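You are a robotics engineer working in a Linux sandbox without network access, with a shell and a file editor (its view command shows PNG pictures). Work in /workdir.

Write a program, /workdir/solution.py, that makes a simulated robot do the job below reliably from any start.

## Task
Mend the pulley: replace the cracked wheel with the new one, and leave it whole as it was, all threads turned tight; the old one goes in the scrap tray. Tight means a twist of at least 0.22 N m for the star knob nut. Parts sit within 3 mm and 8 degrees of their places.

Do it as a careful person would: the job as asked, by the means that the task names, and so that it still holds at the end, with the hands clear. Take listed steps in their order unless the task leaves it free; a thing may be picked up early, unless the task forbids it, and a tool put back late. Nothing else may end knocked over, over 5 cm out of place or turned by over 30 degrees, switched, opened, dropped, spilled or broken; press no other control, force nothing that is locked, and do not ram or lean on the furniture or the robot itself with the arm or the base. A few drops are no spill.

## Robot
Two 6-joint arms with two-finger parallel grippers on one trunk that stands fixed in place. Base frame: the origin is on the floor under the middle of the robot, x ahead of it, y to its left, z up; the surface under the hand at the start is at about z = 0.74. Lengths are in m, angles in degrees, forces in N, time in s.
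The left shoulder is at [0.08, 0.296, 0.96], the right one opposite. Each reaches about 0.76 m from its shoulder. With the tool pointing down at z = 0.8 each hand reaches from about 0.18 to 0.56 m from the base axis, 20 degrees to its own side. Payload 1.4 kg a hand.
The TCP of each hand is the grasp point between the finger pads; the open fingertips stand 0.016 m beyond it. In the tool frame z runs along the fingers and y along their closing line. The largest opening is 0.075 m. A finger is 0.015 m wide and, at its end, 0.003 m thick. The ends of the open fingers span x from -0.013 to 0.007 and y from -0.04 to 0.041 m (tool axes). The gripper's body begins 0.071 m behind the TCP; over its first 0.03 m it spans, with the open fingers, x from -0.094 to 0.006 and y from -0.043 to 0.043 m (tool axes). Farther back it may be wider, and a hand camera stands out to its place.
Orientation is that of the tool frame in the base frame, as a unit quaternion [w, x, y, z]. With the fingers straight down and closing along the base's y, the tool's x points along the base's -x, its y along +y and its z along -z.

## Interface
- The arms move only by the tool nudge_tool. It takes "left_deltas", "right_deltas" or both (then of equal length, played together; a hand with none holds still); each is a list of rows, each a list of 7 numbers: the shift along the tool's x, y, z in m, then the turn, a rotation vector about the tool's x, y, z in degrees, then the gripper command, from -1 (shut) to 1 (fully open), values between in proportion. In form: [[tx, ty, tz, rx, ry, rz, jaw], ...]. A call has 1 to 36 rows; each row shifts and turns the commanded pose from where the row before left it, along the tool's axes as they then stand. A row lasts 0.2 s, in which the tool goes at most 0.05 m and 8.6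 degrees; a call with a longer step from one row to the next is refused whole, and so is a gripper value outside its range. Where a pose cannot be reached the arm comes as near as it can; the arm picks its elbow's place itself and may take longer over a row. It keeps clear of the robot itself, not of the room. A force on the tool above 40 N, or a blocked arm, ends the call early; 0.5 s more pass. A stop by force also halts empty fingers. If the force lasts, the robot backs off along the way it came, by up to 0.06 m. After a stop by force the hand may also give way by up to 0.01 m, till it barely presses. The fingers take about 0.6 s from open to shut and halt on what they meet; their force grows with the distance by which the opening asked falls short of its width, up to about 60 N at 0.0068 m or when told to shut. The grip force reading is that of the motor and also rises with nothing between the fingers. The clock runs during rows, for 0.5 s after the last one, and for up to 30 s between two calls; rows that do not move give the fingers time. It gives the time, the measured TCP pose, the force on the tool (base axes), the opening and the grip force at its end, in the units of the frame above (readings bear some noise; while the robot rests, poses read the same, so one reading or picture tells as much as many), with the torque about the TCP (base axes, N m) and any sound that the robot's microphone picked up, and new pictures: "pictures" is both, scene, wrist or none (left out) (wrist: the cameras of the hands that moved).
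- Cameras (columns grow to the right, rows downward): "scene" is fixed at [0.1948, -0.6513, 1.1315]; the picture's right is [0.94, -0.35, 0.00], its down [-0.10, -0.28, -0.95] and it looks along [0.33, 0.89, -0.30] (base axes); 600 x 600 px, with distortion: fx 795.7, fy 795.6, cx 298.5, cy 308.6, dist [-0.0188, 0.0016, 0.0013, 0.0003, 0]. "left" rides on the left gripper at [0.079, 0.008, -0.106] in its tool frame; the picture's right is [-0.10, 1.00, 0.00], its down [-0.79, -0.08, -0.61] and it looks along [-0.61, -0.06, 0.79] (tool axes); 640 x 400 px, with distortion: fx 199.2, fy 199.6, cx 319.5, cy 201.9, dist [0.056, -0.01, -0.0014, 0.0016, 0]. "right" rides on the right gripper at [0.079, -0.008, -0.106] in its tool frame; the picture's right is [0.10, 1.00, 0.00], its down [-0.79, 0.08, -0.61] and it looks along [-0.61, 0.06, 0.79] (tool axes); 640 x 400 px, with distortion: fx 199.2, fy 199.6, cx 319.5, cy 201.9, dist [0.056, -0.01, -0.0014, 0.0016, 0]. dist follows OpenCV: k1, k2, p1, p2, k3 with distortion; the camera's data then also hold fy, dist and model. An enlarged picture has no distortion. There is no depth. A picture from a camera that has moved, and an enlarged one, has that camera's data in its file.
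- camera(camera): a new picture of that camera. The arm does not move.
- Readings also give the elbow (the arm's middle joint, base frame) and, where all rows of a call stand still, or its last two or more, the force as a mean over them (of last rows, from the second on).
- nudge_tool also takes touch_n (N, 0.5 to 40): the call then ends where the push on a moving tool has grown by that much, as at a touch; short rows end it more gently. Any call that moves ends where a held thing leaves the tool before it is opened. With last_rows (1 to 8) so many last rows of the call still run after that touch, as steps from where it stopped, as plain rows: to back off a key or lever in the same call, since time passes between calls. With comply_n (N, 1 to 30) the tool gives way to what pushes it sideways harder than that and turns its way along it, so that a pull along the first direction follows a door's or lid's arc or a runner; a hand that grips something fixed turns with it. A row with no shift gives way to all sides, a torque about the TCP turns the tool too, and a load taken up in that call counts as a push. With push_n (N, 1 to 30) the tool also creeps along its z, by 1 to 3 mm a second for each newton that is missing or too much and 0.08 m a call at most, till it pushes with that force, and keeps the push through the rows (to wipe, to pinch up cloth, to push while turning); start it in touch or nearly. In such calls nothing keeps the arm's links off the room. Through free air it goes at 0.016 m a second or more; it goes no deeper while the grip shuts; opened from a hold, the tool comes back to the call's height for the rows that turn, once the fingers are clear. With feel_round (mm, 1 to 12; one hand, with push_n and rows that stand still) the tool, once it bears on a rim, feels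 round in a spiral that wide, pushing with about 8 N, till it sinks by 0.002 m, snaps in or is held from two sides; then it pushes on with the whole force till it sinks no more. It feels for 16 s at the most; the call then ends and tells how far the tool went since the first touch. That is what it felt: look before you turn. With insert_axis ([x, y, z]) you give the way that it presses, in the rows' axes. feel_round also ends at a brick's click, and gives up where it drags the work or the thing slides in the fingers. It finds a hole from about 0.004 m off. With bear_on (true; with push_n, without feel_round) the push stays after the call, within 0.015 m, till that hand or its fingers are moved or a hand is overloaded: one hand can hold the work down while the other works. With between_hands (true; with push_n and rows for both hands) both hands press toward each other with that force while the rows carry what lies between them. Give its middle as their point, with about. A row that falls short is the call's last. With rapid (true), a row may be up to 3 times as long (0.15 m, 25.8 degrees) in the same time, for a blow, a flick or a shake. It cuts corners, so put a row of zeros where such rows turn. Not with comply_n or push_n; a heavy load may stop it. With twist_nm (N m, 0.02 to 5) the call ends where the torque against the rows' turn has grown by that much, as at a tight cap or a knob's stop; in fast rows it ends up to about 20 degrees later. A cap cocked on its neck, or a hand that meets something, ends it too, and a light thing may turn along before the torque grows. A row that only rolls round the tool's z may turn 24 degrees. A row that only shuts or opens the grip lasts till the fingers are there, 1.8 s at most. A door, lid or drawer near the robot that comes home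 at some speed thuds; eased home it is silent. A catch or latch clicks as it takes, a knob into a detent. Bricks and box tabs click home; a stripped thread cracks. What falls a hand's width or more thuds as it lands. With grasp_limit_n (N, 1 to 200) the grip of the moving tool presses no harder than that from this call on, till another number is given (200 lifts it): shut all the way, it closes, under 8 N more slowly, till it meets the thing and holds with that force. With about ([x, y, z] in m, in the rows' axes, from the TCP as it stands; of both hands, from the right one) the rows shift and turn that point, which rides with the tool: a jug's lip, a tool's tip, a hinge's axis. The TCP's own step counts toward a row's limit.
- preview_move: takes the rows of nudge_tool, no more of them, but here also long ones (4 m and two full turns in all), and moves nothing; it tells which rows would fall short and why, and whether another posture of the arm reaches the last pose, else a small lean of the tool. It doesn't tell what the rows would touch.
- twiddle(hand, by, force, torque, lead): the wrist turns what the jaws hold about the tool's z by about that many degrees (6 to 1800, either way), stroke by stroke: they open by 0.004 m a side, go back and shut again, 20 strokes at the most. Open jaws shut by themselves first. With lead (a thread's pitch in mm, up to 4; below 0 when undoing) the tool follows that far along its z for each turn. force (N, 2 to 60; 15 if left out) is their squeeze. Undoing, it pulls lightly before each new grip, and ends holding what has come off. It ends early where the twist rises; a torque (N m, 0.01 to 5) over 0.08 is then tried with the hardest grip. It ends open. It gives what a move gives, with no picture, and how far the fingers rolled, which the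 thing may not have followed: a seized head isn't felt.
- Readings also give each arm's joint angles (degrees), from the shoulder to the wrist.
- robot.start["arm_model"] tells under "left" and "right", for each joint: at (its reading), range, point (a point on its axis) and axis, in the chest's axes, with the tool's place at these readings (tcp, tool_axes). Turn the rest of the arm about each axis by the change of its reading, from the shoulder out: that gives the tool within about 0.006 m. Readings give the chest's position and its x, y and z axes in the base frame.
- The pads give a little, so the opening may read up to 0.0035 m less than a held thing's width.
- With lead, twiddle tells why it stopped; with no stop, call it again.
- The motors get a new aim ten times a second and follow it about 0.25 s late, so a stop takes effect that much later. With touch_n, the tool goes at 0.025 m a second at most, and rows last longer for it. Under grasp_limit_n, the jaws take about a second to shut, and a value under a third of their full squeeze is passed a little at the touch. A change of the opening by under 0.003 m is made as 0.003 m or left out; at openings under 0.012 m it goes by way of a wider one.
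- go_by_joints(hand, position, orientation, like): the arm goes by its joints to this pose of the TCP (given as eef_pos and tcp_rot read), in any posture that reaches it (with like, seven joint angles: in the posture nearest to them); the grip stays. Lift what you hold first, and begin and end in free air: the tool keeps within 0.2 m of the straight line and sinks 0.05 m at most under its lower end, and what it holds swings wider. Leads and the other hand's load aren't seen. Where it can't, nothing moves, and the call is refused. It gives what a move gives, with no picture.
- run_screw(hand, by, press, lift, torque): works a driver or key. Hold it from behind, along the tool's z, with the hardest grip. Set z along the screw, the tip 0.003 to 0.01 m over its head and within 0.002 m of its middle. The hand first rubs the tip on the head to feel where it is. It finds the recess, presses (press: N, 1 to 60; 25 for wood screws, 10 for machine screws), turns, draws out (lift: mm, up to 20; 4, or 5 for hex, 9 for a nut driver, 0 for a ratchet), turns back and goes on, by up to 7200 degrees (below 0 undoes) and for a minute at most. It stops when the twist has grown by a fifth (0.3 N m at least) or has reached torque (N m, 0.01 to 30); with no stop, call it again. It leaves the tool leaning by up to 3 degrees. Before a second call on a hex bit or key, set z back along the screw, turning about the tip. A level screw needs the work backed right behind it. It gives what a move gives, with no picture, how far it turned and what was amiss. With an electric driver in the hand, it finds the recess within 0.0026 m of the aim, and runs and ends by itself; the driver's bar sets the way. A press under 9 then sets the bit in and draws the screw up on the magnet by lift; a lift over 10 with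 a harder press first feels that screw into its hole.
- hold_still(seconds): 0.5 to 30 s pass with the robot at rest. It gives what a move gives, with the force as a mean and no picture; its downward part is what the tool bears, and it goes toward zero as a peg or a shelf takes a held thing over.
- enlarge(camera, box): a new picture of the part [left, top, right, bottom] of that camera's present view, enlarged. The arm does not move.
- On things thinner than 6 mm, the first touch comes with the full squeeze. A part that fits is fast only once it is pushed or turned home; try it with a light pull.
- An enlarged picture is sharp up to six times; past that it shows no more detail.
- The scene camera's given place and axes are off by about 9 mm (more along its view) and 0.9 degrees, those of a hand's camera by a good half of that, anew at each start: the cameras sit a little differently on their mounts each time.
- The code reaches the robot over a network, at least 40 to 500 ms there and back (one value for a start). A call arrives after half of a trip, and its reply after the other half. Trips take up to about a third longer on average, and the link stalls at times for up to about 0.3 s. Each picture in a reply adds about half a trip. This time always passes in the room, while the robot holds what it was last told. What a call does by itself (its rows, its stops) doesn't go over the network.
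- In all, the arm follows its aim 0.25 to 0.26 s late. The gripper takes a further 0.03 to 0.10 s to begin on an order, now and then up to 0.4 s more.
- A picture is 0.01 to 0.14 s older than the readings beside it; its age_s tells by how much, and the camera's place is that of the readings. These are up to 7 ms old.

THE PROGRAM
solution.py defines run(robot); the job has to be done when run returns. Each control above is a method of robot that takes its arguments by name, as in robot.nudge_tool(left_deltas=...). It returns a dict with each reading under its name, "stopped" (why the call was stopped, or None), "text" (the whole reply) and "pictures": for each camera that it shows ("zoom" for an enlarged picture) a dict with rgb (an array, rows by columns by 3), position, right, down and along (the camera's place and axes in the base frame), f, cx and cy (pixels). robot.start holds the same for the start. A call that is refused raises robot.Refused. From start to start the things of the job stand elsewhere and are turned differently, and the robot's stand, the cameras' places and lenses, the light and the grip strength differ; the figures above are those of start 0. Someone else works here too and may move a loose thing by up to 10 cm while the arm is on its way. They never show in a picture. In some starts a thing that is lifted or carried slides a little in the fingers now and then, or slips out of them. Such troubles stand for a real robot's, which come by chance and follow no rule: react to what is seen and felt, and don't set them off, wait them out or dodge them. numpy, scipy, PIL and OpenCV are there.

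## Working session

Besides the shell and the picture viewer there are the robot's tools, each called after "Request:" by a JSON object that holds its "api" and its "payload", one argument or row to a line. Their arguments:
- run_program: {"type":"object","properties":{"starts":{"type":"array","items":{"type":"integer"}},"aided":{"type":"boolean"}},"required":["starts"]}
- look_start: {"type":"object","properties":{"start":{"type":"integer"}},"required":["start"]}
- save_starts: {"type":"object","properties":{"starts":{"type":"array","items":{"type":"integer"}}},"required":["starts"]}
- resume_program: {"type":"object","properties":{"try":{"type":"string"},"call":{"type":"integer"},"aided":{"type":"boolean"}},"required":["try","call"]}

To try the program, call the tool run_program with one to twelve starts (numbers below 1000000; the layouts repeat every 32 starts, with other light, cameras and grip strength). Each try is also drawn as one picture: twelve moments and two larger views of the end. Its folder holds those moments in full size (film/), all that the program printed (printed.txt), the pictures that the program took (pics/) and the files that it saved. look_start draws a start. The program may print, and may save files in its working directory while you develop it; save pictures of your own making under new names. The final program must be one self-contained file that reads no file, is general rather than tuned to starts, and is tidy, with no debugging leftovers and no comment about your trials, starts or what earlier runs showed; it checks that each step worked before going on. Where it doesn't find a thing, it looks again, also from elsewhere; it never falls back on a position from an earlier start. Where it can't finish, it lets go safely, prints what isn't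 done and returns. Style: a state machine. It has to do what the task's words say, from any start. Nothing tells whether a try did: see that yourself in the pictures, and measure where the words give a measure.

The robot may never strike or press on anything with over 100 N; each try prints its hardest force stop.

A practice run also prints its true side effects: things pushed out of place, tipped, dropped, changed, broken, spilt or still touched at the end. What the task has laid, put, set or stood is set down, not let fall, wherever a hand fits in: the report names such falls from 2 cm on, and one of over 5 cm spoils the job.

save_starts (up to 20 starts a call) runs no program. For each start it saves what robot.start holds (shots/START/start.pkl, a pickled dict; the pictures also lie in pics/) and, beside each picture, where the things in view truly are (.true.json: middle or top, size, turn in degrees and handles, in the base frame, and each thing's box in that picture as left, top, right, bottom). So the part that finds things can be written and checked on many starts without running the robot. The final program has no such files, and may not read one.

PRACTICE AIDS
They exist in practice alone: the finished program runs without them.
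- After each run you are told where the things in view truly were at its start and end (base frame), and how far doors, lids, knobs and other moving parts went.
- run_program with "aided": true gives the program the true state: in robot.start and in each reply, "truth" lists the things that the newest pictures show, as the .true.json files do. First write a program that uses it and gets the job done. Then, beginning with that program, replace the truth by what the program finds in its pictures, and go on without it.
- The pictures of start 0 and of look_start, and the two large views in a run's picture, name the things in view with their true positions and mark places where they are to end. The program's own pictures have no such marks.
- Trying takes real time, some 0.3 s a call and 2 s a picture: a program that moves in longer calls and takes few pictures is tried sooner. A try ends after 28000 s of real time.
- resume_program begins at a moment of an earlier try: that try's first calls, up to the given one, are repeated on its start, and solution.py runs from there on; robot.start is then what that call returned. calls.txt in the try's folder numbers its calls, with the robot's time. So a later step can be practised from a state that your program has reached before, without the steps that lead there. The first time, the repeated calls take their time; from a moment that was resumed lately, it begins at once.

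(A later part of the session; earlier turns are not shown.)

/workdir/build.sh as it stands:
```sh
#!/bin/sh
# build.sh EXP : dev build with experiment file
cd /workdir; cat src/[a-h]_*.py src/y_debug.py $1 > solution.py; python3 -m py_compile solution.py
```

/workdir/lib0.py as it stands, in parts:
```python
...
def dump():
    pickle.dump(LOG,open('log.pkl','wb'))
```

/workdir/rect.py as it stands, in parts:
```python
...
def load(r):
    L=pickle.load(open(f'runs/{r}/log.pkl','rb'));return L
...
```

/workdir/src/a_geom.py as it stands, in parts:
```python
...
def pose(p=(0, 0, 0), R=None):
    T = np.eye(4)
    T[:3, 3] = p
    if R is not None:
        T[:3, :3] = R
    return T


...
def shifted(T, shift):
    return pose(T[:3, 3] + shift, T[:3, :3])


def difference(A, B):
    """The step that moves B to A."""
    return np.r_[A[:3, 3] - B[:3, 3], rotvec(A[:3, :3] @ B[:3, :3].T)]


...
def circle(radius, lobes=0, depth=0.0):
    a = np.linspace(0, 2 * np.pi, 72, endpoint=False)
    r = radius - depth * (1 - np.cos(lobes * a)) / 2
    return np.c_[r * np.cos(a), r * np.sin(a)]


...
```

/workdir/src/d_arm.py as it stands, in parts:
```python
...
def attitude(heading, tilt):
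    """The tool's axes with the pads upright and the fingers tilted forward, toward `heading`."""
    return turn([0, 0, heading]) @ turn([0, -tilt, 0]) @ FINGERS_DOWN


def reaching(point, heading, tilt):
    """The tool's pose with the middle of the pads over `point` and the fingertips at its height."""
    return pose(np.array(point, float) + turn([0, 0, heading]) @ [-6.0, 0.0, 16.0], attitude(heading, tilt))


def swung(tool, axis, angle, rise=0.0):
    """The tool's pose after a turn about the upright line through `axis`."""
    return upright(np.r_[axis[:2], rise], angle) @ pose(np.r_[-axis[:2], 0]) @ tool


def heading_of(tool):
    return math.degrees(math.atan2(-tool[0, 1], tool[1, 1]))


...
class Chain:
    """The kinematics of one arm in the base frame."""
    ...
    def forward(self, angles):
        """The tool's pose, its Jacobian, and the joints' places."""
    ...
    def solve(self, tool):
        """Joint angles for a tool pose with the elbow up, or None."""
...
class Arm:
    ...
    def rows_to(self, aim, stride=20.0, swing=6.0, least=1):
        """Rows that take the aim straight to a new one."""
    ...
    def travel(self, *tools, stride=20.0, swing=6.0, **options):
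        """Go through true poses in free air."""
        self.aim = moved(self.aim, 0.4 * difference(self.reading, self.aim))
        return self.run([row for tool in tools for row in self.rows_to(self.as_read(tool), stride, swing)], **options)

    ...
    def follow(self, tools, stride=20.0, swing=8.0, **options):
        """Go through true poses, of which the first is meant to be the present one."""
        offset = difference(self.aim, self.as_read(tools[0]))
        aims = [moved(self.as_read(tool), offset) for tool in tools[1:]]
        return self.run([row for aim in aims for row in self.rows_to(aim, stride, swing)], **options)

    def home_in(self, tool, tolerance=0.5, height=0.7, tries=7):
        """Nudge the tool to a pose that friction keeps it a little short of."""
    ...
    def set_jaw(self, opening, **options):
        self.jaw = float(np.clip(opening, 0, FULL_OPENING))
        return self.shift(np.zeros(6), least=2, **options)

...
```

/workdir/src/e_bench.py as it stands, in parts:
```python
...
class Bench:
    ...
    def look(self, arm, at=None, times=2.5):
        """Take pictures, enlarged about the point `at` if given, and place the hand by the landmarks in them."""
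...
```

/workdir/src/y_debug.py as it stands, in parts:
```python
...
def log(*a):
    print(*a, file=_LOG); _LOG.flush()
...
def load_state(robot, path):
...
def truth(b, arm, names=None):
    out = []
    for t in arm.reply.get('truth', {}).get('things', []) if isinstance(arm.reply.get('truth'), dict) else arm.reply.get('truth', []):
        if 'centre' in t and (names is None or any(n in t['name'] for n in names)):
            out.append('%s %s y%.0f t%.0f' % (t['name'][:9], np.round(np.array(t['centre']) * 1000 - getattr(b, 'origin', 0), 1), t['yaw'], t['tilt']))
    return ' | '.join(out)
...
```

```bash
cd /workdir && sed -e 's/star knob//; s/| star.*None//' runs/013_start3/log.txt | cut -c1-175
```

```text
start 0.93 0.65 [ 1.26 37.93 61.21] up [1.31 0.33] yaw -43 F [-0.9  1.  -0.3] Tz 0.01  None
up 0.93 0.69 [-1.61 39.17 62.12] up [ 1.94 -0.  ] yaw -43 F [ 3.5 -1.4 -1.1] Tz -0.05  [502. 109. 822.] y-133 t2 
hover 0.92 0.70 [-0.39 36.04 59.16] up [ 0.1  -0.14] yaw -44 F [ 0.7  0.8 -0.6] Tz -0.02  [503. 106. 819.] y-133 t0 
hover 0.92 0.69 [-0.33 36.04 59.12] up [-0.03 -0.1 ] yaw -43 F [ 0.7  0.8 -0.6] Tz -0.02  [503. 106. 819.] y-133 t0 
  down 0.93 0.70 [-0.48 35.97 58.02] up [ 0.02 -0.07] yaw -44 F [ 0.4 -0.4  0.3] Tz -0.03  [503. 106. 818.] y-133 t0 
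  down 0.90 0.74 [ 0.93 36.37 55.65] up [0.42 0.52] yaw -52 F [ 5.6 -4.7  0.6] Tz 0.09  [505. 106. 815.] y-143 t0 
  down 0.89 0.76 [ 0.69 36.08 55.85] up [0.46 0.77] yaw -54 F [-0.1 -0.4  1. ] Tz 0.02  [504. 106. 815.] y-143 t0 
  down 0.89 0.75 [ 0.81 36.1  55.78] up [0.43 0.71] yaw -53 F [ 1.5 -0.3  2.8] Tz 0.04  [504. 106. 815.] y-143 t0 
  cw 15 None 0.89 0.80 [ 0.85 36.01 55.69] up [0.49 0.4 ] yaw -68 F [-1.8  1.4  1.6] Tz 0.11  [504. 106. 815.] y-158 t0 
  cw 30 None 0.90 0.81 [ 1.01 35.77 55.61] up [0.12 0.36] yaw -83 F [ 4.5 -2.8  4.2] Tz 0.07  [504. 106. 815.] y-172 t0 
  cw 45 None 0.82 0.74 [ 1.03 35.61 55.59] up [0.13 0.16] yaw -98 F [ 0.7 -0.1  4.7] Tz 0.13  [504. 106. 815.] y173 t0 
  cw 60 None 0.77 0.71 [ 0.8  35.39 55.75] up [-0.25  0.04] yaw -113 F [ 0.8 -0.1  3.1] Tz 0.08  [504. 106. 815.] y158 t1 
  cw 75 None 0.73 0.83 [ 0.61 35.17 55.62] up [-0.19 -0.12] yaw -128 F [-1.7  1.7  3.6] Tz 0.08  [504. 106. 815.] y142 t1 
  cw 90 None 0.76 0.74 [ 0.13 35.11 55.74] up [-0.45 -0.14] yaw -143 F [-5.8  1.9  2.5] Tz 0.15  [504. 106. 815.] y127 t1 
  pull 0.79 0.73 [ 0.01 35.29 55.96] up [-0.41 -0.22] yaw -143 F [ 0.8 -0.3  0. ] Tz 0.06  [504. 106. 815.] y127 t1 
  pull 0.79 0.73 [ 0.06 35.16 55.81] up [-0.38 -0.11] yaw -143 F [-1.4  0.  -1.3] Tz 0.08  [504. 106. 815.] y127 t1 
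  pull 0.76 0.73 [ 0.06 35.22 55.82] up [-0.26 -0.16] yaw -143 F [-2.5  0.7 -6. ] Tz 0.06  [504. 106. 815.] y127 t1 
  ccw 15 None 0.76 0.82 [ 0.65 35.07 55.43] up [ 0.18 -0.21] yaw -130 F [ 7.2 -2.   0.6] Tz -0.14  [504. 106. 815.] y141 t0 
  ccw 30 None 0.79 0.75 [ 0.89 35.2  55.51] up [0.09 0.11] yaw -115 F [ 6.6 -2.   0.4] Tz -0.11  [504. 106. 815.] y156 t0 
  ccw 45 None 0.83 0.77 [ 1.11 35.53 55.34] up [0.57 0.16] yaw -100 F [-0.5  0.9  1.3] Tz -0.08  [504. 106. 815.] y170 t0 
  ccw 60 None 0.92 0.83 [ 1.06 35.74 55.49] up [0.36 0.35] yaw -85 F [-1.   1.1 -2.3] Tz -0.1  [504. 106. 815.] y-174 t0 
  ccw 75 None 0.90 0.81 [ 0.66 35.94 55.75] up [0.95 0.55] yaw -70 F [-4.9  3.9 -2.3] Tz -0.1  [505. 106. 815.] y-160 t0 
  ccw 90 None 0.91 0.78 [ 0.98 36.07 55.72] up [0.83 0.52] yaw -54 F [ 4.2 -0.7 -0.9] Tz -0.06  [505. 106. 816.] y-144 t1 
  ccw 105 None 0.88 0.83 [ 2.74 35.05 58.33] up [0.38 0.68] yaw -39 F [ 0.6 -0.7  0. ] Tz -0.01  [506. 105. 818.] y-129 t0 
  pull 0.88 0.81 [ 2.03 35.61 59.65] up [0.65 0.44] yaw -39 F [-1.  -0.1 -0.5] Tz -0.03  [505. 105. 820.] y-129 t0 
up 0.87 0.79 [ 1.21 35.84 62.48] up [0.98 0.39] yaw -40 F [-0.7  1.2 -0.7] Tz -0.05  [505. 106. 822.] y-129 t1 
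hover 0.92 0.84 [ 1.03 36.52 58.1 ] up [0.92 0.5 ] yaw -55 F [ 3.8 -3.2 -0.3] Tz 0.04  [504. 106. 818.] y-144 t1 
hover 0.91 0.82 [ 1.67 36.66 59.64] up [ 0.12 -0.05] yaw -54 F [ 1.9 -1.3 -0.4] Tz -0.01  [505. 106. 820.] y-144 t1 
  down 0.92 0.81 [ 1.87 35.28 59.59] up [-0.04  0.04] yaw -54 F [ 0.3 -0.3  0.1] Tz -0.01  [505. 105. 820.] y-144 t1 
  down 0.92 0.83 [ 1.05 35.71 57.57] up [-0.06  0.05] yaw -54 F [ 4.6 -1.1  0.8] Tz -0.01  [504. 105. 817.] y-144 t1 
  down 0.65 0.78 [ 1.1  36.69 56.09] up [0.05 1.15] yaw -53 F [ 6.1 -4.2 -1.9] Tz 0.0  [505. 107. 816.] y-143 t1 
  down 0.90 0.82 [ 1.9  36.18 55.79] up [-0.32  1.29] yaw -53 F [-0.8 -0.4  0.8] Tz 0.03  [506. 106. 816.] y-143 t1 
  cw 15 None 0.88 0.80 [ 1.74 36.1  55.17] up [-0.07  0.49] yaw -69 F [-3.1  1.6 -1.3] Tz 0.09  [505. 106. 816.] y-158 t0 
  cw 30 None 0.89 0.85 [ 1.81 35.64 55.03] up [-0.07  0.47] yaw -83 F [ 3.5 -2.6  1.2] Tz 0.04  [505. 106. 815.] y-173 t0 
  cw 45 None 0.86 0.80 [ 1.78 35.28 54.81] up [0.24 0.43] yaw -98 F [ 0.3 -0.6  0.9] Tz 0.08  [505. 106. 815.] y172 t0 
  cw 60 None 0.82 0.76 [ 1.59 34.7  54.67] up [-0.19  0.39] yaw -113 F [-6.4  1.6  1.2] Tz 0.09  [505. 106. 815.] y158 t0 
  cw 75 None 0.78 0.85 [ 1.23 34.14 54.39] up [0.15 0.27] yaw -127 F [-7.3  1.6  0.9] Tz 0.07  [505. 106. 815.] y143 t0 
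  cw 90 None 0.79 0.78 [ 0.67 33.91 54.42] up [0.23 0.12] yaw -142 F [-4.1  0.9  0.2] Tz 0.09  [506. 106. 815.] y128 t0 
  pull 0.81 0.77 [ 0.59 33.88 54.47] up [0.24 0.2 ] yaw -143 F [-4.   0.6 -4.9] Tz 0.08  [506. 106. 815.] y127 t0 
  pull 0.85 0.76 [ 0.11 34.4  55.01] up [0.58 0.08] yaw -143 F [-4.3  1.  -5.9] Tz 0.06  [505. 106. 816.] y127 t0 
  pull 0.81 0.75 [ 0.3  34.56 55.25] up [ 0.92 -0.05] yaw -143 F [-2.8 -0.4 -6.1] Tz 0.04  [505. 106. 816.] y127 t1 
  ccw 15 None 0.81 0.85 [ 0.85 34.53 54.65] up [0.87 0.17] yaw -128 F [ 7.2 -2.5 -1.1] Tz -0.08  [506. 107. 816.] y141 t1 
  ccw 30 None 0.77 0.75 [ 1.27 34.95 54.82] up [0.62 0.24] yaw -114 F [ 5.3 -2.7 -1.6] Tz -0.11  [506. 107. 816.] y156 t1 
  ccw 45 None 0.74 0.78 [ 1.04 35.55 55.3 ] up [0.74 0.32] yaw -99 F [-5.3  2.7 -1.5] Tz -0.08  [506. 107. 816.] y172 t1 
  ccw 60 None 0.89 0.83 [ 1.54 35.91 54.96] up [0.65 0.34] yaw -84 F [-1.6  0.7 -2.1] Tz -0.12  [506. 107. 816.] y-174 t1 
  ccw 75 None 0.83 0.83 [ 1.29 36.32 55.2 ] up [0.55 0.58] yaw -69 F [-1.4  0.6 -5.9] Tz -0.1  [505. 107. 816.] y-159 t1 
  ccw 90 None 0.90 0.81 [ 6.31 34.57 64.93] up [-0.21  2.1 ] yaw -53 F [ 2.7 -0.4  0. ] Tz -0.03  [510. 105. 825.] y-143 t2 
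  ccw 105 None 0.91 0.82 [ 5.32 35.02 62.89] up [-0.35  2.14] yaw -38 F [-4.4  2.5 -0.9] Tz -0.06  [509. 105. 823.] y-128 t2 
  pull 0.90 0.82 [ 4.81 34.13 65.83] up [-0.08  2.1 ] yaw -38 F [-1.8  1.2 -2. ] Tz -0.01  [508. 104. 826.] y-128 t2 
up 0.89 0.82 [ 4.98 34.23 69.43] up [-0.    1.98] yaw -38 F [ 4.2 -2.  -1.2] Tz 0.01  [508. 104. 830.] y-128 t2 
hover 0.91 0.81 [-0.9  32.9  59.96] up [-0.09 -0.28] yaw -53 F [ 0.   0.4 -0.6] Tz 0.02  [502. 103. 820.] y-143 t1 
hover 0.90 0.82 [-0.21 33.23 60.67] up [ 0.   -0.07] yaw -53 F [-1.8  0.2 -0.4] Tz 0.04  [503. 103. 821.] y-143 t0 
  down 0.91 0.82 [-0.12 33.15 58.47] up [ 0.11 -0.09] yaw -53 F [-0.6 -0.6  0.7] Tz 0.01  [503. 103. 819.] y-143 t0 
  down 0.91 0.82 [ 0.66 32.66 57.79] up [-0.02  0.  ] yaw -53 F [-2.3  0.8 -0.1] Tz 0.06  [504. 103. 818.] y-143 t0 
  down 0.91 0.79 [ 1.59 32.05 56.49] up [-0.1   0.08] yaw -53 F [-0.6  0.2  1.1] Tz 0.02  [505. 102. 817.] y-143 t0 
  down 0.91 0.79 [ 1.49 32.01 56.54] up [-0.09  0.12] yaw -53 F [-5.1  2.3  3.2] Tz 0.01  [505. 102. 817.] y-143 t0 
  cw 15 None 0.91 0.81 [ 1.65 30.76 56.55] up [0.02 0.09] yaw -68 F [ 1.1 -2.9  3.4] Tz 0.1  [505. 101. 817.] y-158 t0 
  cw 30 None 0.91 0.85 [ 2.88 29.48 56.55] up [-0.53  0.28] yaw -83 F [ 1.2 -2.   3.5] Tz 0.08  [506. 100. 817.] y-173 t1 
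  cw 45 None 0.85 0.81 [ 2.8  28.45 56.67] up [-0.74  0.68] yaw -98 F [-4.2  1.3  1.5] Tz 0.03  [506.  99. 817.] y172 t1 
  cw 60 None 0.84 0.76 [ 4.1  29.14 56.72] up [-1.27  1.08] yaw -113 F [-2.3  1.   2.1] Tz 0.1  [508. 101. 817.] y157 t2 
  cw 75 None 0.80 0.83 [ 2.4  28.57 56.51] up [-0.99  0.98] yaw -128 F [-3.1  0.4  1.3] Tz 0.04  [506. 101. 817.] y142 t1 
  cw 90 None 0.83 0.73 [ 2.05 28.51 56.74] up [-0.42  1.14] yaw -143 F [-4.   0.7  0.9] Tz 0.05  [507. 101. 817.] y127 t1 
  pull 0.81 0.74 [ 0.59 29.64 57.02] up [0.21 0.81] yaw -143 F [-2.9  0.2 -0.8] Tz 0.03  [505. 102. 817.] y127 t1 
  pull 0.82 0.72 [ 1.18 30.46 59.24] up [0.36 0.72] yaw -143 F [ 1.4 -0.5  0.2] Tz 0.06  [506. 103. 819.] y127 t1 
up 0.82 0.73 [-2.82 31.89 59.  ] up [1.29 0.43] yaw -143 F [ 0.1 -0.9 -0.6] Tz 0.01  [502. 104. 819.] y127 t1 
hover 0.90 0.82 [-0.69 36.14 59.16] up [ 0.26 -0.05] yaw -53 F [ 7.6 -4.2 -0.9] Tz -0.01  [503. 106. 820.] y-143 t0 
hover 0.92 0.80 [ 0.42 35.44 62.  ] up [-0.01  0.14] yaw -53 F [ 1.4 -0.7 -0.5] Tz 0.01  [504. 105. 822.] y-143 t0 
  down 0.92 0.77 [ 1.15 34.92 62.17] up [-0.17  0.28] yaw -53 F [ 2.8 -1.6 -0.2] Tz 0.03  [505. 105. 822.] y-143 t0 
  down 0.92 0.79 [ 1.01 35.06 60.26] up [-0.3   0.36] yaw -53 F [ 0.7 -1.2 -0.2] Tz 0.02  [504. 105. 821.] y-143 t0 
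  down 0.91 0.80 [ 2.51 34.16 60.68] up [-0.59  0.51] yaw -53 F [-1.1  0.5  0.3] Tz 0.02  [506. 104. 821.] y-143 t1 
  down 0.91 0.79 [ 3.15 33.88 59.51] up [-0.85  0.63] yaw -53 F [ 0.1 -0.4  0.6] Tz 0.01  [507. 104. 820.] y-143 t1 
  cw 15 None 0.91 0.81 [ 3.16 32.68 56.63] up [-0.74  0.64] yaw -68 F [ 2.4 -2.6  1.6] Tz 0.05  [507. 103. 817.] y-158 t1 
  cw 30 None 0.93 0.84 [ 3.8  32.38 56.53] up [-0.3   0.79] yaw -83 F [ 4.6 -3.7 -1.4] Tz 0.04  [507. 103. 817.] y-173 t1 
  cw 45 None 0.80 0.82 [ 3.44 32.11 56.57] up [-0.31  1.38] yaw -99 F [ 2.9 -1.   1.1] Tz 0.08  [507. 103. 817.] y172 t1 
  cw 60 None 0.86 0.81 [ 0.67 35.58 57.21] up [-1.24  3.19] yaw -115 F [-1.7  0.7 -2.2] Tz 0.06  [505. 107. 817.] y155 t4 
  cw 75 None 0.83 0.86 [ 0.69 34.64 57.02] up [-0.42  3.49] yaw -131 F [-0.9  1.4  0.3] Tz 0.03  [505. 107. 817.] y139 t4 
  cw 90 None 0.85 0.78 [ 2.22 32.04 59.4 ] up [0.06 4.03] yaw -146 F [-4.4  1.3 -0.6] Tz 0.04  [508. 104. 820.] y124 t4 
  pull 0.85 0.76 [ 1.15 32.67 60.81] up [0.42 3.88] yaw -146 F [-1.4  0.2  0.3] Tz -0.01  [507. 105. 821.] y124 t4 
```

```bash
cd /workdir && cat t5.py | head -60; echo ------; cat t6.py | head -60; echo -----; sed -n '/def run/,$p' runs/007_start3/solution.py | head -70
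```

```text
from dev1 import *
S=model(G1);out=[]
for run in['007_start12','007_start29','007_start3']:
    L=pickle.load(open(f'runs/{run}/log.pkl','rb'));b=L[-1]['b']*1000
    V=[View(p) for p in L[0]['pics']];sc=coarse(V[0],shifted(V[0].told,-b),S,rolls=(0,));sc,q=fitcam(V,sc,S,sched=(12,8,5,3,3,2,2,1),sig=(10,10,10,1,1,1));print(run,difference(sc,shifted(V[0].told,-b)),q)
    for n,e in enumerate(L):
        if e['tag']!='view': continue
        V=[View(p) for p in e['pics']];cam=shifted(V[0].told,-b);mount=inverse(V[0].told)@toolpose(e['r'],'left');gap=e['r']['left_finger_gap']*1000
        c=coarse(V[0],cam,S);c,q=fitcam(V[:2],c,S,lambda c:fingerblock(c@mount,gap))
        if q>0.65: out.append(dict(run=run,n=n,cam=c,scene=sc,mount=mount,gap=gap,pics=e['pics'],read=shifted(toolpose(e['r'],'left'),-b)))
        print('%.2f'%q,end=' ')
pickle.dump(out,open('fing.pkl','wb'))
------
from dev1 import *
E=pickle.load(open('fing.pkl','rb'));E=[e for e in E if e['gap']>5];g=dict(F0,go=0.,z2=-8,f2=-22,t2=7);keys=[k for k in g if k not in('z0','z1','z3','z4')]
runs=sorted({e['run'] for e in E});M={}
for e in E: e['V']=[View(e['pics'][k]) for k in(2,3)]
def dark(v): return np.clip((70-v.img.max(2))/30,-1,1)
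def shift(v,cam,gap,m):
    T=np.zeros((v.h,v.w),'f4');sec=sections(g)
    for sy in(1,-1):
        for a,b in zip(sec,sec[1:]):
            X=[[x,sy*(gap/2+y),z] for z,x0,x1,t in(a,b) for x in(x0,x1) for y in(0,t)]
            cv2.fillConvexPoly(T,cv2.convexHull(np.round(v.project(apply(inverse(cam),X))).astype('i4')),1.)
    T=T-0.7*(cv2.dilate(T,np.ones((41,41)))-T)
    R=cv2.matchTemplate(cv2.copyMakeBorder(dark(v),m,m,m,m,cv2.BORDER_REPLICATE),T,cv2.TM_CCORR);return np.array(cv2.minMaxLoc(R)[3])-m
for r in runs:
    es=[e for e in E if e['run']==r];m=es[0]['mount'].copy()
    for it in range(3):
      A=[];y=[]
      for e in es:
        for v,cam in list(zip(e['V'],(e['cam'],e['scene'])))[:1 if r.endswith('t3') else 2]:
            c=inverse(e['cam']@m)@cam;d=shift(v,c,e['gap'],80);X=np.array([0,0,8.])
            uv=v.project(apply(inverse(c),X));A.append(np.array([v.project(apply(inverse(c),X+k))-uv for k in np.eye(3)]).T);y.append(d)
      m=m@pose(np.linalg.lstsq(np.vstack(A),np.concatenate(y),rcond=0.2)[0])
    M[r]=m;print(r,difference(inverse(es[0]['mount'])@m,np.eye(4)))
nk=len(keys)
for reach in(14,12,10,8,8,6,6,5,5,4,4,3,3,3):
    H=np.zeros((nk+18,nk+18));bb=np.zeros(nk+18);qs=[]
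    for e in E:
        ri=runs.index(e['run'])
        for v,cam in list(zip(e['V'],(e['cam'],e['scene'])))[:1 if e['run'].endswith('t3') else 2]:
            c=inverse(e['cam']@M[e['run']])@cam;eye=c[:3,3]
            P,D,N,vis=finger_edges(sections(g),e['gap']+g['go'],eye)
            if cam is e['scene']: vis&=P[:,2]>-45
            dP=[]
            for k in keys:
                Q=finger_edges(sections({**g,k:g[k]+1e-3}),e['gap']+g['go']+1e-3*(k=='go'),eye)[0];dP.append((Q-P)/1e-3 if Q.shape==P.shape else 0*P)
            ok,off,gg,st,*_=search(v,c,P,D,N,reach,reach/1.5);ok&=vis
            A=np.zeros((len(P),nk+18));A[:,:nk]=np.einsum('jnk,nk->nj',dP,gg);A[:,nk+6*ri:nk+6*ri+6]=np.c_[gg,np.cross(P,gg)*np.pi/180]
            W=ok*np.minimum(st,15)/15/(1+(off/(reach/2))**2)**2;off=np.where(ok,off,0);H+=A.T@(A*W[:,None]);bb+=A.T@(W*off);qs.append(np.mean(abs(off[ok])<1))
    for ri,r in enumerate(runs):
        m0=[e for e in E if e['run']==r][0]['mount'];d=difference(inverse(m0)@M[r],np.eye(4));pi=np.array([.04,.04,.04,300,300,300]);s=slice(nk+6*ri,nk+6*ri+6)
        H[s,s]+=np.diag(pi);bb[s]-=pi*d
    H[:nk,:nk]+=np.eye(nk)*10;H[keys.index('b1'),keys.index('b1')]+=1e6
    dx=np.linalg.solve(H,bb)
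    for k,d in zip(keys,dx): g[k]+=d
    for ri,r in enumerate(runs): d=dx[nk+6*ri:nk+6*ri+6];M[r]=M[r]@pose(d[:3],turn(d[3:]))
print(np.nanmean(qs),np.array(sections(g)),g['go'])
for r in runs:
    es=[e for e in E if e['run']==r];print(r,difference(inverse(es[0]['mount'])@M[r],np.eye(4)))
    for e in es[:2]: print('    ',difference(e['cam']@M[r],e['read']))
ims=[]
for e in (E[1],E[5],E[11]):
  col=[]
  for v,cam in zip(e['V'],(e['cam'],e['scene'])):
    c=inverse(e['cam']@M[e['run']])@cam;P,D,N,vis=finger_edges(sections(g),e['gap']+g['go'],c[:3,3]);im=v.rgb[:,:,::-1].copy()
    for u in v.project(apply(inverse(c),P[vis])): cv2.circle(im,tuple(np.round(u).astype(int)),1,(0,255,0),-1)
    col.append(im[:,20:620] if im.shape[1]>620 else im)
  ims.append(np.vstack([cv2.resize(col[0],(600,398)),cv2.resize(col[1],(600,600))]))
cv2.imwrite('pics/m.png',np.hstack(ims)[:,:1200]);pickle.dump(g,open('fg.pkl','wb'))
-----
def run(robot):
    T={t['name']:t for t in robot.start['truth']}
    b=np.array(T['pulley block base']['centre']);b[2]=0.749
    L=Hand(robot,'left');R=Hand(robot,'right')
    R.go([0.2,-0.4,0.97]);L.go([0.2,0.4,0.97])
    c=sc=robot.camera(camera='scene')['pictures']['scene']
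    rec('scene',L,[c]+[zoom(robot,'scene',c,b+o,k) for o,k in [((0,0,0.03),5),((0.12,0,0),4),((0,0.2,0),4),((0.03,0.05,0),2)]])
    def view(H,p,yaw,tilt,jaw):
        H.jaw=jaw;r=H.go(p,ori(yaw,tilt),nmin=4,pictures='wrist');c=r['pictures'][H.side]
        rec('view',H,[c,zoom(robot,H.side,c,b+[0,0,0.03],2.2),zoom(robot,H.side,c,H.p,3.5),zoom(robot,'scene',sc,H.p-0.015*H.R[:,2],5)])
    for o,yaw,tilt,jaw in [((-0.03,0,0.17),-15,20,1),((0,0,0.12),-15,25,1),((0,0,0.12),-15,25,-1),((0,0.036,0.11),25,20,0),((0,0.036,0.11),55,20,1),((0,0.036,0.11),-45,20,1),((0,0.036,0.11),-45,20,-0.6),((0,0.036,0.11),-80,20,0.3),((-0.03,0,0.12),-15,10,0.3),((-0.03,0,0.12),-15,35,1)]:
        view(L,b+o,yaw,tilt,jaw)
    rng=np.random.default_rng(1)
    for k in range(6):
        tp=b+[0,0,0.125]+rng.uniform(-1,1,3)*[0.02,0.05,0.01];tR=ori(rng.uniform(-50,10),25)
        L.go(tp,tR);rec('go',L,[]);LOG[-1].update(tp=tp,tR=tR)
        for i in range(5):
            p=L.cp+(tp-L.p);Rr=tR@L.R.T@L.cR
            if k%3==0: L.go(p,Rr)
            elif k%3==1: L.play(L.rows(p+[0,0.006,0.008],Rr)+L.rows(p+[0,0.006,0.008],Rr)+L.rows(p,Rr,nmin=3))
            else:
                rows=[];p=tp if i<2 else p;Rr=tR if i<2 else Rr
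                for a in (6,-5,4,-3,2.2,-1.5,0.8,0): rows+=L.rows(p+np.array([0.3,0.7,1])*a/1000,Rr)
                L.play(rows)
            rec('m%d'%(k%3),L,[]);LOG[-1].update(tp=tp,tR=tR)
    for k in range(50):
        L.go(L.cp+rng.normal(size=3)*0.004*[1,1,0.5],Rot.from_rotvec(rng.normal(size=3)*0.015).as_matrix()@L.cR,nmin=2);rec('walk',L,[])
    LOG.append(dict(tag='truth',T=robot.start['truth'],b=b,model=robot.start['arm_model']))
    dump()
```

```bash
cd /workdir && cat > exp.py <<'EOF'
def run(robot):
    b=Bench(robot);L=b.left
    b.right.travel(pose((200,-380,960),attitude(0,0)))
    L.run(L.rows_to(pose((500,130,880),attitude(-15,22))))
    q0=L.chain.solve(L.aim); q=q0.copy(); D=[]
    def go(dq,tag,n=1):
        nonlocal q
        q=q+dq
        L.run(L.rows_to(L.chain.forward(q)[0],least=n))
        D.append(dict(tag=tag,q=q.copy(),aim=L.aim.copy(),read=L.reading.copy(),ang=L.angles.copy(),F=L.force,T=L.torque,t=L.reply['time']))
    for j in range(3):
        e=np.eye(6)[j]
        for s,n in((1,14),(-1,24),(1,14)):
            for i in range(n): go(e*s*0.1,'j%d'%j)
    for i in range(6): go(np.zeros(6),'hold',5)
    for j in range(3,6):
        e=np.eye(6)[j]
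        for s,n in((1,6),(-1,10),(1,6)):
            for i in range(n): go(e*s*0.25,'j%d'%j)
    pickle.dump((D,L.chain.__dict__),open('d.pkl','wb'))
EOF
./build.sh exp.py
```

```text
(no output)
```

Request:
{"api": "run_program", "payload": {
  "starts": [3,11],
  "aided": true
}}

```text
start 3: the program ran to its end; ended at 258 s after 230 calls; force stops 0; side effects: none; picture: runs/014_start3/film.png
truly, at the start (base frame, m): small black wheel middle [0.505, 0.034, 0.768], turned -90.0 degrees; new wheel middle [0.485, -0.095, 0.759], turned -90.0 degrees; pulley block cover middle [0.505, 0.07, 0.793], turned -90.0 degrees; thick washer middle [0.505, 0.106, 0.798], turned -90.0 degrees; thick washer middle [0.505, 0.034, 0.798], turned -90.0 degrees; star knob nut middle [0.505, 0.106, 0.81], turned -90.0 degrees; star knob nut middle [0.505, 0.034, 0.81], turned -90.0 degrees; cracked wheel middle [0.505, 0.106, 0.768], turned -90.0 degrees; scrap top [0.515, -0.22, 0.753], turned -90.0 degrees; pulley block base middle [0.505, 0.07, 0.778], turned -90.0 degrees; scrap tray middle [0.515, -0.22, 0.761], turned -90.0 degrees; pulley project board middle [0.55, 0.07, 0.749], turned -90.0 degrees
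truly, at the end (base frame, m): small black wheel middle [0.505, 0.034, 0.768], turned -90.0 degrees; new wheel middle [0.485, -0.095, 0.759], turned -90.0 degrees; pulley block cover middle [0.505, 0.07, 0.793], turned -90.0 degrees; thick washer middle [0.505, 0.106, 0.798], turned -90.0 degrees; thick washer middle [0.505, 0.034, 0.798], turned -90.0 degrees; star knob nut middle [0.505, 0.106, 0.81], turned -90.0 degrees; star knob nut middle [0.505, 0.034, 0.81], turned -90.0 degrees; cracked wheel middle [0.505, 0.106, 0.768], turned -90.0 degrees; scrap top [0.515, -0.22, 0.753], turned -90.0 degrees; pulley block base middle [0.505, 0.07, 0.778], turned -90.0 degrees; pulley project board middle [0.55, 0.07, 0.749], turned -90.0 degrees; pulley block leaflet middle [0.846, 0.038, 0.873], turned -90.0 degrees; scrap tray middle [0.515, -0.22, 0.761], turned -90.0 degrees

start 11: the program ran to its end; ended at 210 s after 230 calls; force stops 0; side effects: none; picture: runs/014_start11/film.png
truly, at the start (base frame, m): small black wheel middle [0.555, 0.184, 0.768], turned -90.0 degrees; new wheel middle [0.535, 0.055, 0.759], turned -90.0 degrees; pulley block cover middle [0.555, 0.22, 0.793], turned -90.0 degrees; thick washer middle [0.555, 0.256, 0.798], turned -90.0 degrees; thick washer middle [0.555, 0.184, 0.798], turned -90.0 degrees; star knob nut middle [0.555, 0.256, 0.81], turned -90.0 degrees; star knob nut middle [0.555, 0.184, 0.81], turned -90.0 degrees; cracked wheel middle [0.555, 0.256, 0.768], turned -90.0 degrees; scrap top [0.565, -0.07, 0.753], turned -90.0 degrees; pulley block base middle [0.555, 0.22, 0.778], turned -90.0 degrees; scrap tray middle [0.565, -0.07, 0.761], turned -90.0 degrees; pulley project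 board middle [0.6, 0.22, 0.749], turned -90.0 degrees
truly, at the end (base frame, m): small black wheel middle [0.555, 0.184, 0.768], turned -90.0 degrees; new wheel middle [0.535, 0.055, 0.759], turned -90.0 degrees; pulley block cover middle [0.555, 0.22, 0.793], turned -90.0 degrees; thick washer middle [0.555, 0.256, 0.798], turned -90.0 degrees; thick washer middle [0.555, 0.184, 0.798], turned -90.0 degrees; star knob nut middle [0.555, 0.256, 0.81], turned -90.0 degrees; star knob nut middle [0.555, 0.184, 0.81], turned -90.0 degrees; cracked wheel middle [0.555, 0.256, 0.768], turned -90.0 degrees; scrap top [0.565, -0.07, 0.753], turned -90.0 degrees; pulley block base middle [0.555, 0.22, 0.778], turned -90.0 degrees; pulley project board middle [0.6, 0.22, 0.749], turned -90.0 degrees; scrap tray middle [0.565, -0.07, 0.761], turned -90.0 degrees; pulley block leaflet middle [0.886, 0.233, 0.873], turned -89.0 degrees
```

```bash
cd /workdir && cat > plot.py <<'EOF'
import cv2, numpy as np
def plot(panels, out, w=1300, h=150):
    ims=[]
    cols=[(200,0,0),(0,0,220),(0,150,0),(0,140,220),(150,0,150),(90,90,90)]
    for name,series in panels:
        im=np.full((h,w,3),255,np.uint8); lo=min(np.min(s) for s in series); hi=max(np.max(s) for s in series)+1e-9
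        Y=lambda v:int(h-8-(v-lo)/(hi-lo)*(h-16))
        if lo<0<hi: cv2.line(im,(0,Y(0)),(w,Y(0)),(200,200,200))
        for s,c in zip(series,cols):
            pts=np.array([[int(60+i*(w-70)/(len(s)-1)),Y(v)] for i,v in enumerate(s)],np.int32)
            cv2.polylines(im,[pts],False,c,1,cv2.LINE_AA)
            for p in pts: cv2.circle(im,tuple(int(x) for x in p),1,c,-1)
        for t,y in((name,h//2),('%.2f'%hi,12),('%.2f'%lo,h-4)): cv2.putText(im,t,(2,y),0,0.4,(0,0,0))
        cv2.line(im,(0,h-1),(w,h-1),(0,0,0)); ims.append(im)
    cv2.imwrite(out,np.vstack(ims))
EOF
cat > t8.py <<'EOF'
for f in 'a_geom b_model c_vision d_arm'.split(): exec(open('src/%s.py'%f).read())
import pickle,sys; from plot import plot
D,c=pickle.load(open(sys.argv[1]+'/d.pkl','rb')); C=Chain.__new__(Chain); C.__dict__.update(c)
q0=D[0]['q']; Q=np.array([d['q'] for d in D])-q0
A=np.array([d['ang'] for d in D])-q0
P=[];TAU=[]
for d in D:
    T,J,_=C.forward(d['q']); P.append(d['q']+np.linalg.solve(J,difference(d['read'],T))-q0)
    TAU.append(np.degrees(J[:3].T@d['F'])/1000+J[3:].T@d['T'])
P=np.array(P);TAU=np.array(TAU)
plot([('J%d'%(j+1),[Q[:,j],P[:,j],A[:,j],-TAU[:,j]*[.3,.3,.3,2,2,2][j]]) for j in range(6)],'/tmp/m.png',h=170)
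EOF
python3 t8.py runs/014_start3
```

```text
(no output)
```

View /tmp/m.png

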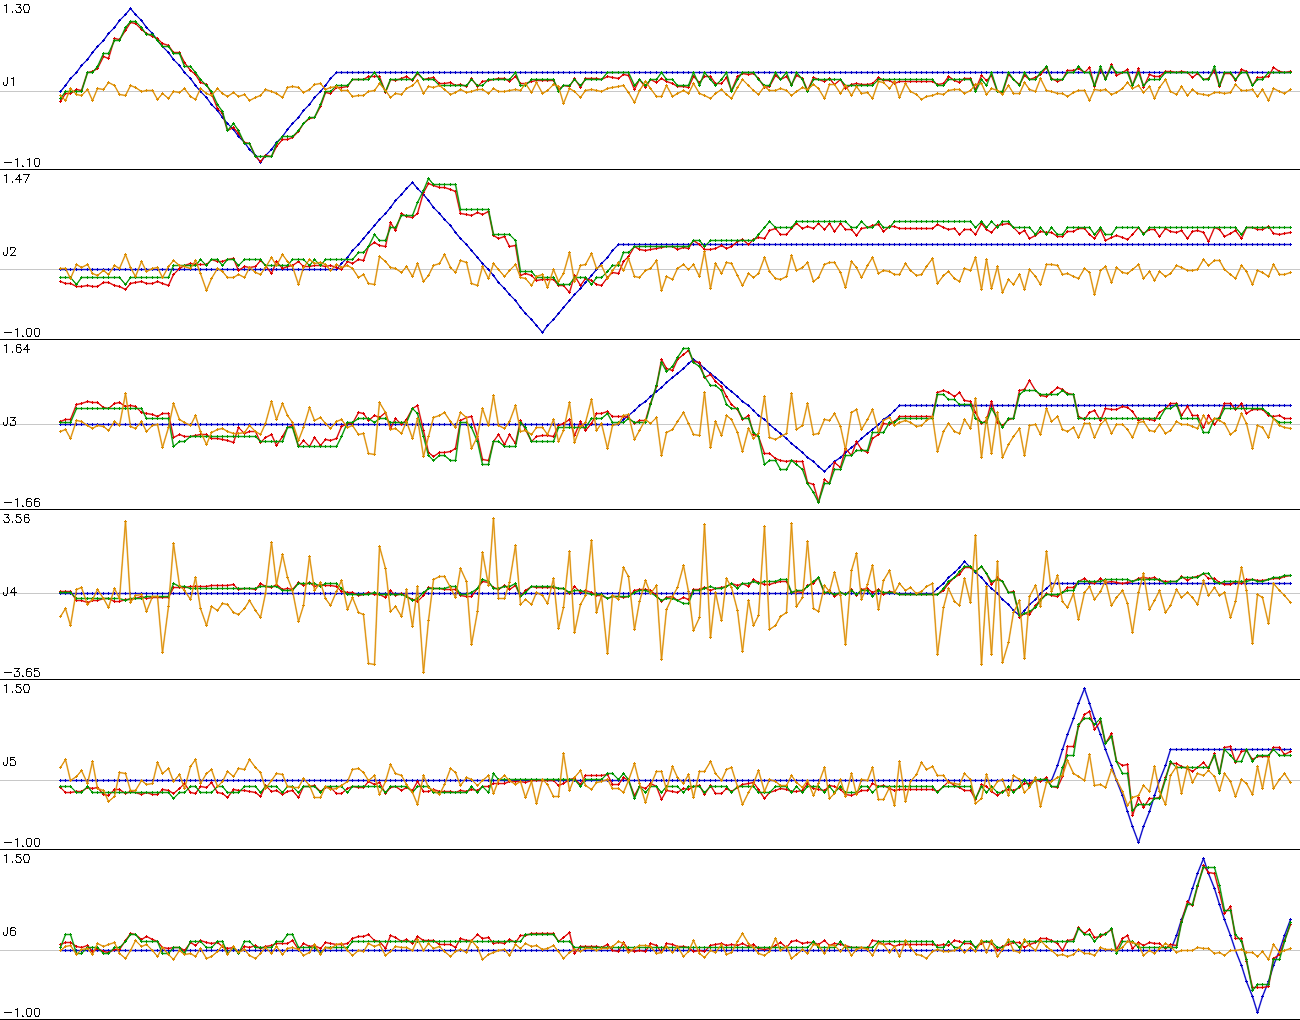

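```bash
cd /workdir
head -14 runs/009_start3/calls.txt; cat > exp.py <<'EOF'
def run(robot):
    b=load_state(robot,'/workdir/runs/009_start3/s0.pkl');L=b.left
    k=b.knobs[1]; axis=k.pose[:3,3].copy()
    L.jaw=54
    g=reaching((*axis[:2],55),-45,24)
    L.travel(shifted(g,(0,0,30)),picture=True); b.look(L,axis); L.home_in(shifted(g,(0,0,30)),1,4)
    L.travel(g,stride=8,picture=True); b.look(L,axis); L.home_in(g,1,1.5)
    L.set_jaw(0); h0=heading_of(L.tool); a=0
    for step,n in ((2,14),(-2,40)):
        for i in range(n):
            st=L.follow([swung(g,axis,a),swung(g,axis,a+step)],picture=i%2==1); a+=step
            log(a,'%.1f'%(heading_of(L.tool)-h0),'Tz %.2f'%L.torque[2],'gap %.1f'%L.gap,st,L.reply.get('sound'),truth(b,L,['knob']) if i%2 else '')
            if L.torque[2]>1.1: break
    log(L.reply['text'][:300])
EOF
./build.sh exp.py
```

```text
1 4.0 s nudge_tool
2 8.4 s nudge_tool
3 10.1 s nudge_tool
4 10.6 s enlarge
5 12.4 s nudge_tool
6 13.0 s enlarge
7 13.6 s camera
8 16.2 s nudge_tool
9 16.7 s enlarge
10 18.5 s nudge_tool
11 19.1 s enlarge
12 21.8 s nudge_tool
13 22.3 s enlarge
14 23.7 s nudge_tool
```

Request:
{"api": "resume_program", "payload": {
  "try": "009_start3",
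  "call": 11,
  "aided": true
}}

```text
start 3: the program ran to its end; ended at 92 s after 62 calls; force stops 0; side effects: pb knob is still touched; picture: runs/015_start3/film.png
truly, at the start (base frame, m): small black wheel middle [0.505, 0.034, 0.768], turned -90.0 degrees; new wheel middle [0.485, -0.095, 0.759], turned -90.0 degrees; pulley block cover middle [0.505, 0.07, 0.793], turned -90.0 degrees; thick washer middle [0.505, 0.106, 0.798], turned -90.0 degrees; thick washer middle [0.505, 0.034, 0.798], turned -90.0 degrees; star knob nut middle [0.505, 0.106, 0.81], turned -90.0 degrees; star knob nut middle [0.505, 0.034, 0.81], turned -90.0 degrees; cracked wheel middle [0.505, 0.106, 0.768], turned -90.0 degrees; scrap top [0.515, -0.22, 0.753], turned -90.0 degrees; pulley block base middle [0.505, 0.07, 0.778], turned -90.0 degrees; scrap tray middle [0.515, -0.22, 0.761], turned -90.0 degrees; pulley project board middle [0.55, 0.07, 0.749], turned -90.0 degrees
truly, at the end (base frame, m): small black wheel middle [0.505, 0.034, 0.768], turned -91.0 degrees; new wheel middle [0.485, -0.095, 0.759], turned -90.0 degrees; pulley block cover middle [0.506, 0.07, 0.794], turned -91.0 degrees; thick washer middle [0.506, 0.106, 0.798], turned -91.0 degrees; thick washer middle [0.506, 0.034, 0.798], turned -91.0 degrees; star knob nut middle [0.507, 0.106, 0.811], turned -91.0 degrees; star knob nut middle [0.506, 0.034, 0.811], turned -135.0 degrees; cracked wheel middle [0.506, 0.106, 0.768], turned -91.0 degrees; scrap top [0.515, -0.22, 0.753], turned -90.0 degrees; pulley block base middle [0.506, 0.07, 0.778], turned -91.0 degrees; pulley project board middle [0.55, 0.07, 0.749], turned -90.0 degrees; scrap tray middle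 [0.515, -0.22, 0.761], turned -90.0 degrees; pulley block leaflet middle [0.846, 0.038, 0.873], turned -90.0 degrees
```

```bash
cd /workdir; sed -e 's/star knob//g' runs/015_start3/log.txt | cut -c1-150 | head -60
```

```text
2 1.0 Tz -0.11 gap 34.1 None None 
4 3.1 Tz -0.08 gap 34.1 None None  [505. 106. 810.] y-90 t0 |  [505.  34. 810.] y-87 t0
6 5.3 Tz -0.11 gap 34.1 None None 
8 7.2 Tz -0.13 gap 34.1 None None  [505. 106. 810.] y-90 t0 |  [505.  34. 810.] y-83 t0
10 9.7 Tz -0.10 gap 34.1 None None 
12 11.6 Tz -0.18 gap 34.1 None None  [505. 106. 810.] y-90 t0 |  [505.  34. 810.] y-79 t0
14 13.7 Tz -0.13 gap 34.1 None None 
16 15.6 Tz -0.04 gap 34.1 None None  [505. 106. 810.] y-90 t0 |  [505.  34. 810.] y-75 t0
18 17.8 Tz -0.11 gap 34.1 None None 
20 20.0 Tz -0.04 gap 34.1 None None  [505. 106. 810.] y-90 t0 |  [505.  34. 810.] y-70 t0
22 22.0 Tz -0.07 gap 34.1 None None 
24 24.0 Tz -0.09 gap 34.1 None None  [505. 106. 810.] y-90 t0 |  [505.  34. 811.] y-66 t0
26 26.0 Tz -0.09 gap 34.1 None None 
28 27.7 Tz -0.11 gap 34.1 None None  [505. 106. 810.] y-90 t0 |  [505.  34. 811.] y-63 t0
26 26.7 Tz 0.12 gap 34.1 None None 
24 24.9 Tz 0.14 gap 34.1 None None  [505. 106. 810.] y-90 t0 |  [505.  34. 811.] y-65 t0
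22 22.7 Tz 0.05 gap 34.1 None None 
20 20.8 Tz 0.06 gap 34.1 None None  [506. 106. 810.] y-90 t0 |  [505.  34. 810.] y-69 t0
18 18.9 Tz 0.10 gap 34.1 None None 
16 16.8 Tz 0.05 gap 34.1 None None  [506. 106. 810.] y-90 t0 |  [505.  34. 810.] y-73 t0
14 14.5 Tz 0.10 gap 34.1 None None 
12 12.8 Tz 0.09 gap 34.1 None None  [506. 105. 810.] y-90 t0 |  [505.  33. 810.] y-77 t0
10 10.8 Tz 0.17 gap 34.1 None None 
8 9.1 Tz 0.08 gap 34.1 None None  [506. 105. 810.] y-90 t0 |  [505.  33. 810.] y-81 t0
6 6.9 Tz 0.08 gap 34.1 None None 
4 5.2 Tz 0.14 gap 34.1 None None  [505. 105. 810.] y-90 t0 |  [505.  33. 810.] y-85 t0
2 2.6 Tz 0.10 gap 34.1 None None 
0 0.8 Tz 0.11 gap 34.1 None None  [505. 105. 811.] y-90 t0 |  [505.  33. 811.] y-89 t0
-2 -0.9 Tz 0.13 gap 34.1 None None 
-4 -2.8 Tz 0.23 gap 34.1 None None  [506. 105. 810.] y-90 t0 |  [505.  33. 810.] y-93 t0
-6 -4.7 Tz 0.24 gap 34.1 None None 
-8 -6.9 Tz 0.15 gap 34.1 None None  [506. 105. 810.] y-90 t0 |  [505.  33. 810.] y-97 t0
-10 -8.8 Tz 0.15 gap 34.1 None None 
-12 -10.8 Tz 0.13 gap 34.1 None None  [506. 105. 810.] y-90 t0 |  [505.  33. 810.] y-100 t0
-14 -12.7 Tz 0.20 gap 34.1 None None 
-16 -14.4 Tz 0.20 gap 34.1 None None  [506. 105. 810.] y-90 t0 |  [505.  33. 810.] y-104 t0
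-18 -16.1 Tz 0.21 gap 34.1 None None 
-20 -18.3 Tz 0.25 gap 34.1 None None  [506. 105. 810.] y-90 t0 |  [505.  33. 810.] y-108 t0
-22 -19.8 Tz 0.45 gap 34.1 None None 
-24 -21.7 Tz 0.35 gap 34.1 None None  [506. 105. 811.] y-90 t0 |  [505.  33. 811.] y-111 t0
-26 -23.7 Tz 0.53 gap 34.1 None None 
-28 -25.5 Tz 0.43 gap 34.1 None None  [506. 105. 811.] y-91 t0 |  [505.  33. 811.] y-115 t0
-30 -27.4 Tz 0.43 gap 34.1 None None 
-32 -29.0 Tz 0.47 gap 34.1 None None  [506. 105. 811.] y-91 t0 |  [505.  33. 811.] y-118 t0
-34 -31.2 Tz 0.48 gap 34.1 None None 
-36 -32.6 Tz 0.52 gap 34.1 None None  [506. 105. 811.] y-91 t0 |  [505.  33. 811.] y-122 t0
-38 -34.8 Tz 0.62 gap 34.1 None None 
-40 -36.9 Tz 0.56 gap 34.1 None None  [506. 105. 811.] y-91 t1 |  [506.  33. 811.] y-126 t1
-42 -38.4 Tz 0.68 gap 34.1 None None 
-44 -40.1 Tz 0.90 gap 34.1 None None  [506. 106. 811.] y-91 t1 |  [505.  34. 811.] y-129 t1
-46 -42.1 Tz 0.72 gap 34.1 None None 
-48 -44.1 Tz 0.78 gap 34.1 None None  [506. 106. 811.] y-91 t1 |  [506.  34. 811.] y-133 t1
-50 -45.8 Tz 0.75 gap 34.1 None None 
-52 -47.7 Tz 1.01 gap 34.3 None None  [507. 106. 811.] y-91 t1 |  [506.  34. 811.] y-135 t1
time: 91.6
left_eef_pos: [0.5018, 0.0312, 0.8226]
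left_tcp_rot: [0.143, 0.69, 0.692, -0.157]
left_ft_force: [-10.3, 2.4, -0.3]
left_ft_torque: [-0.1, -0.45, 1.01]
left_finger_gap: 0.0343
```

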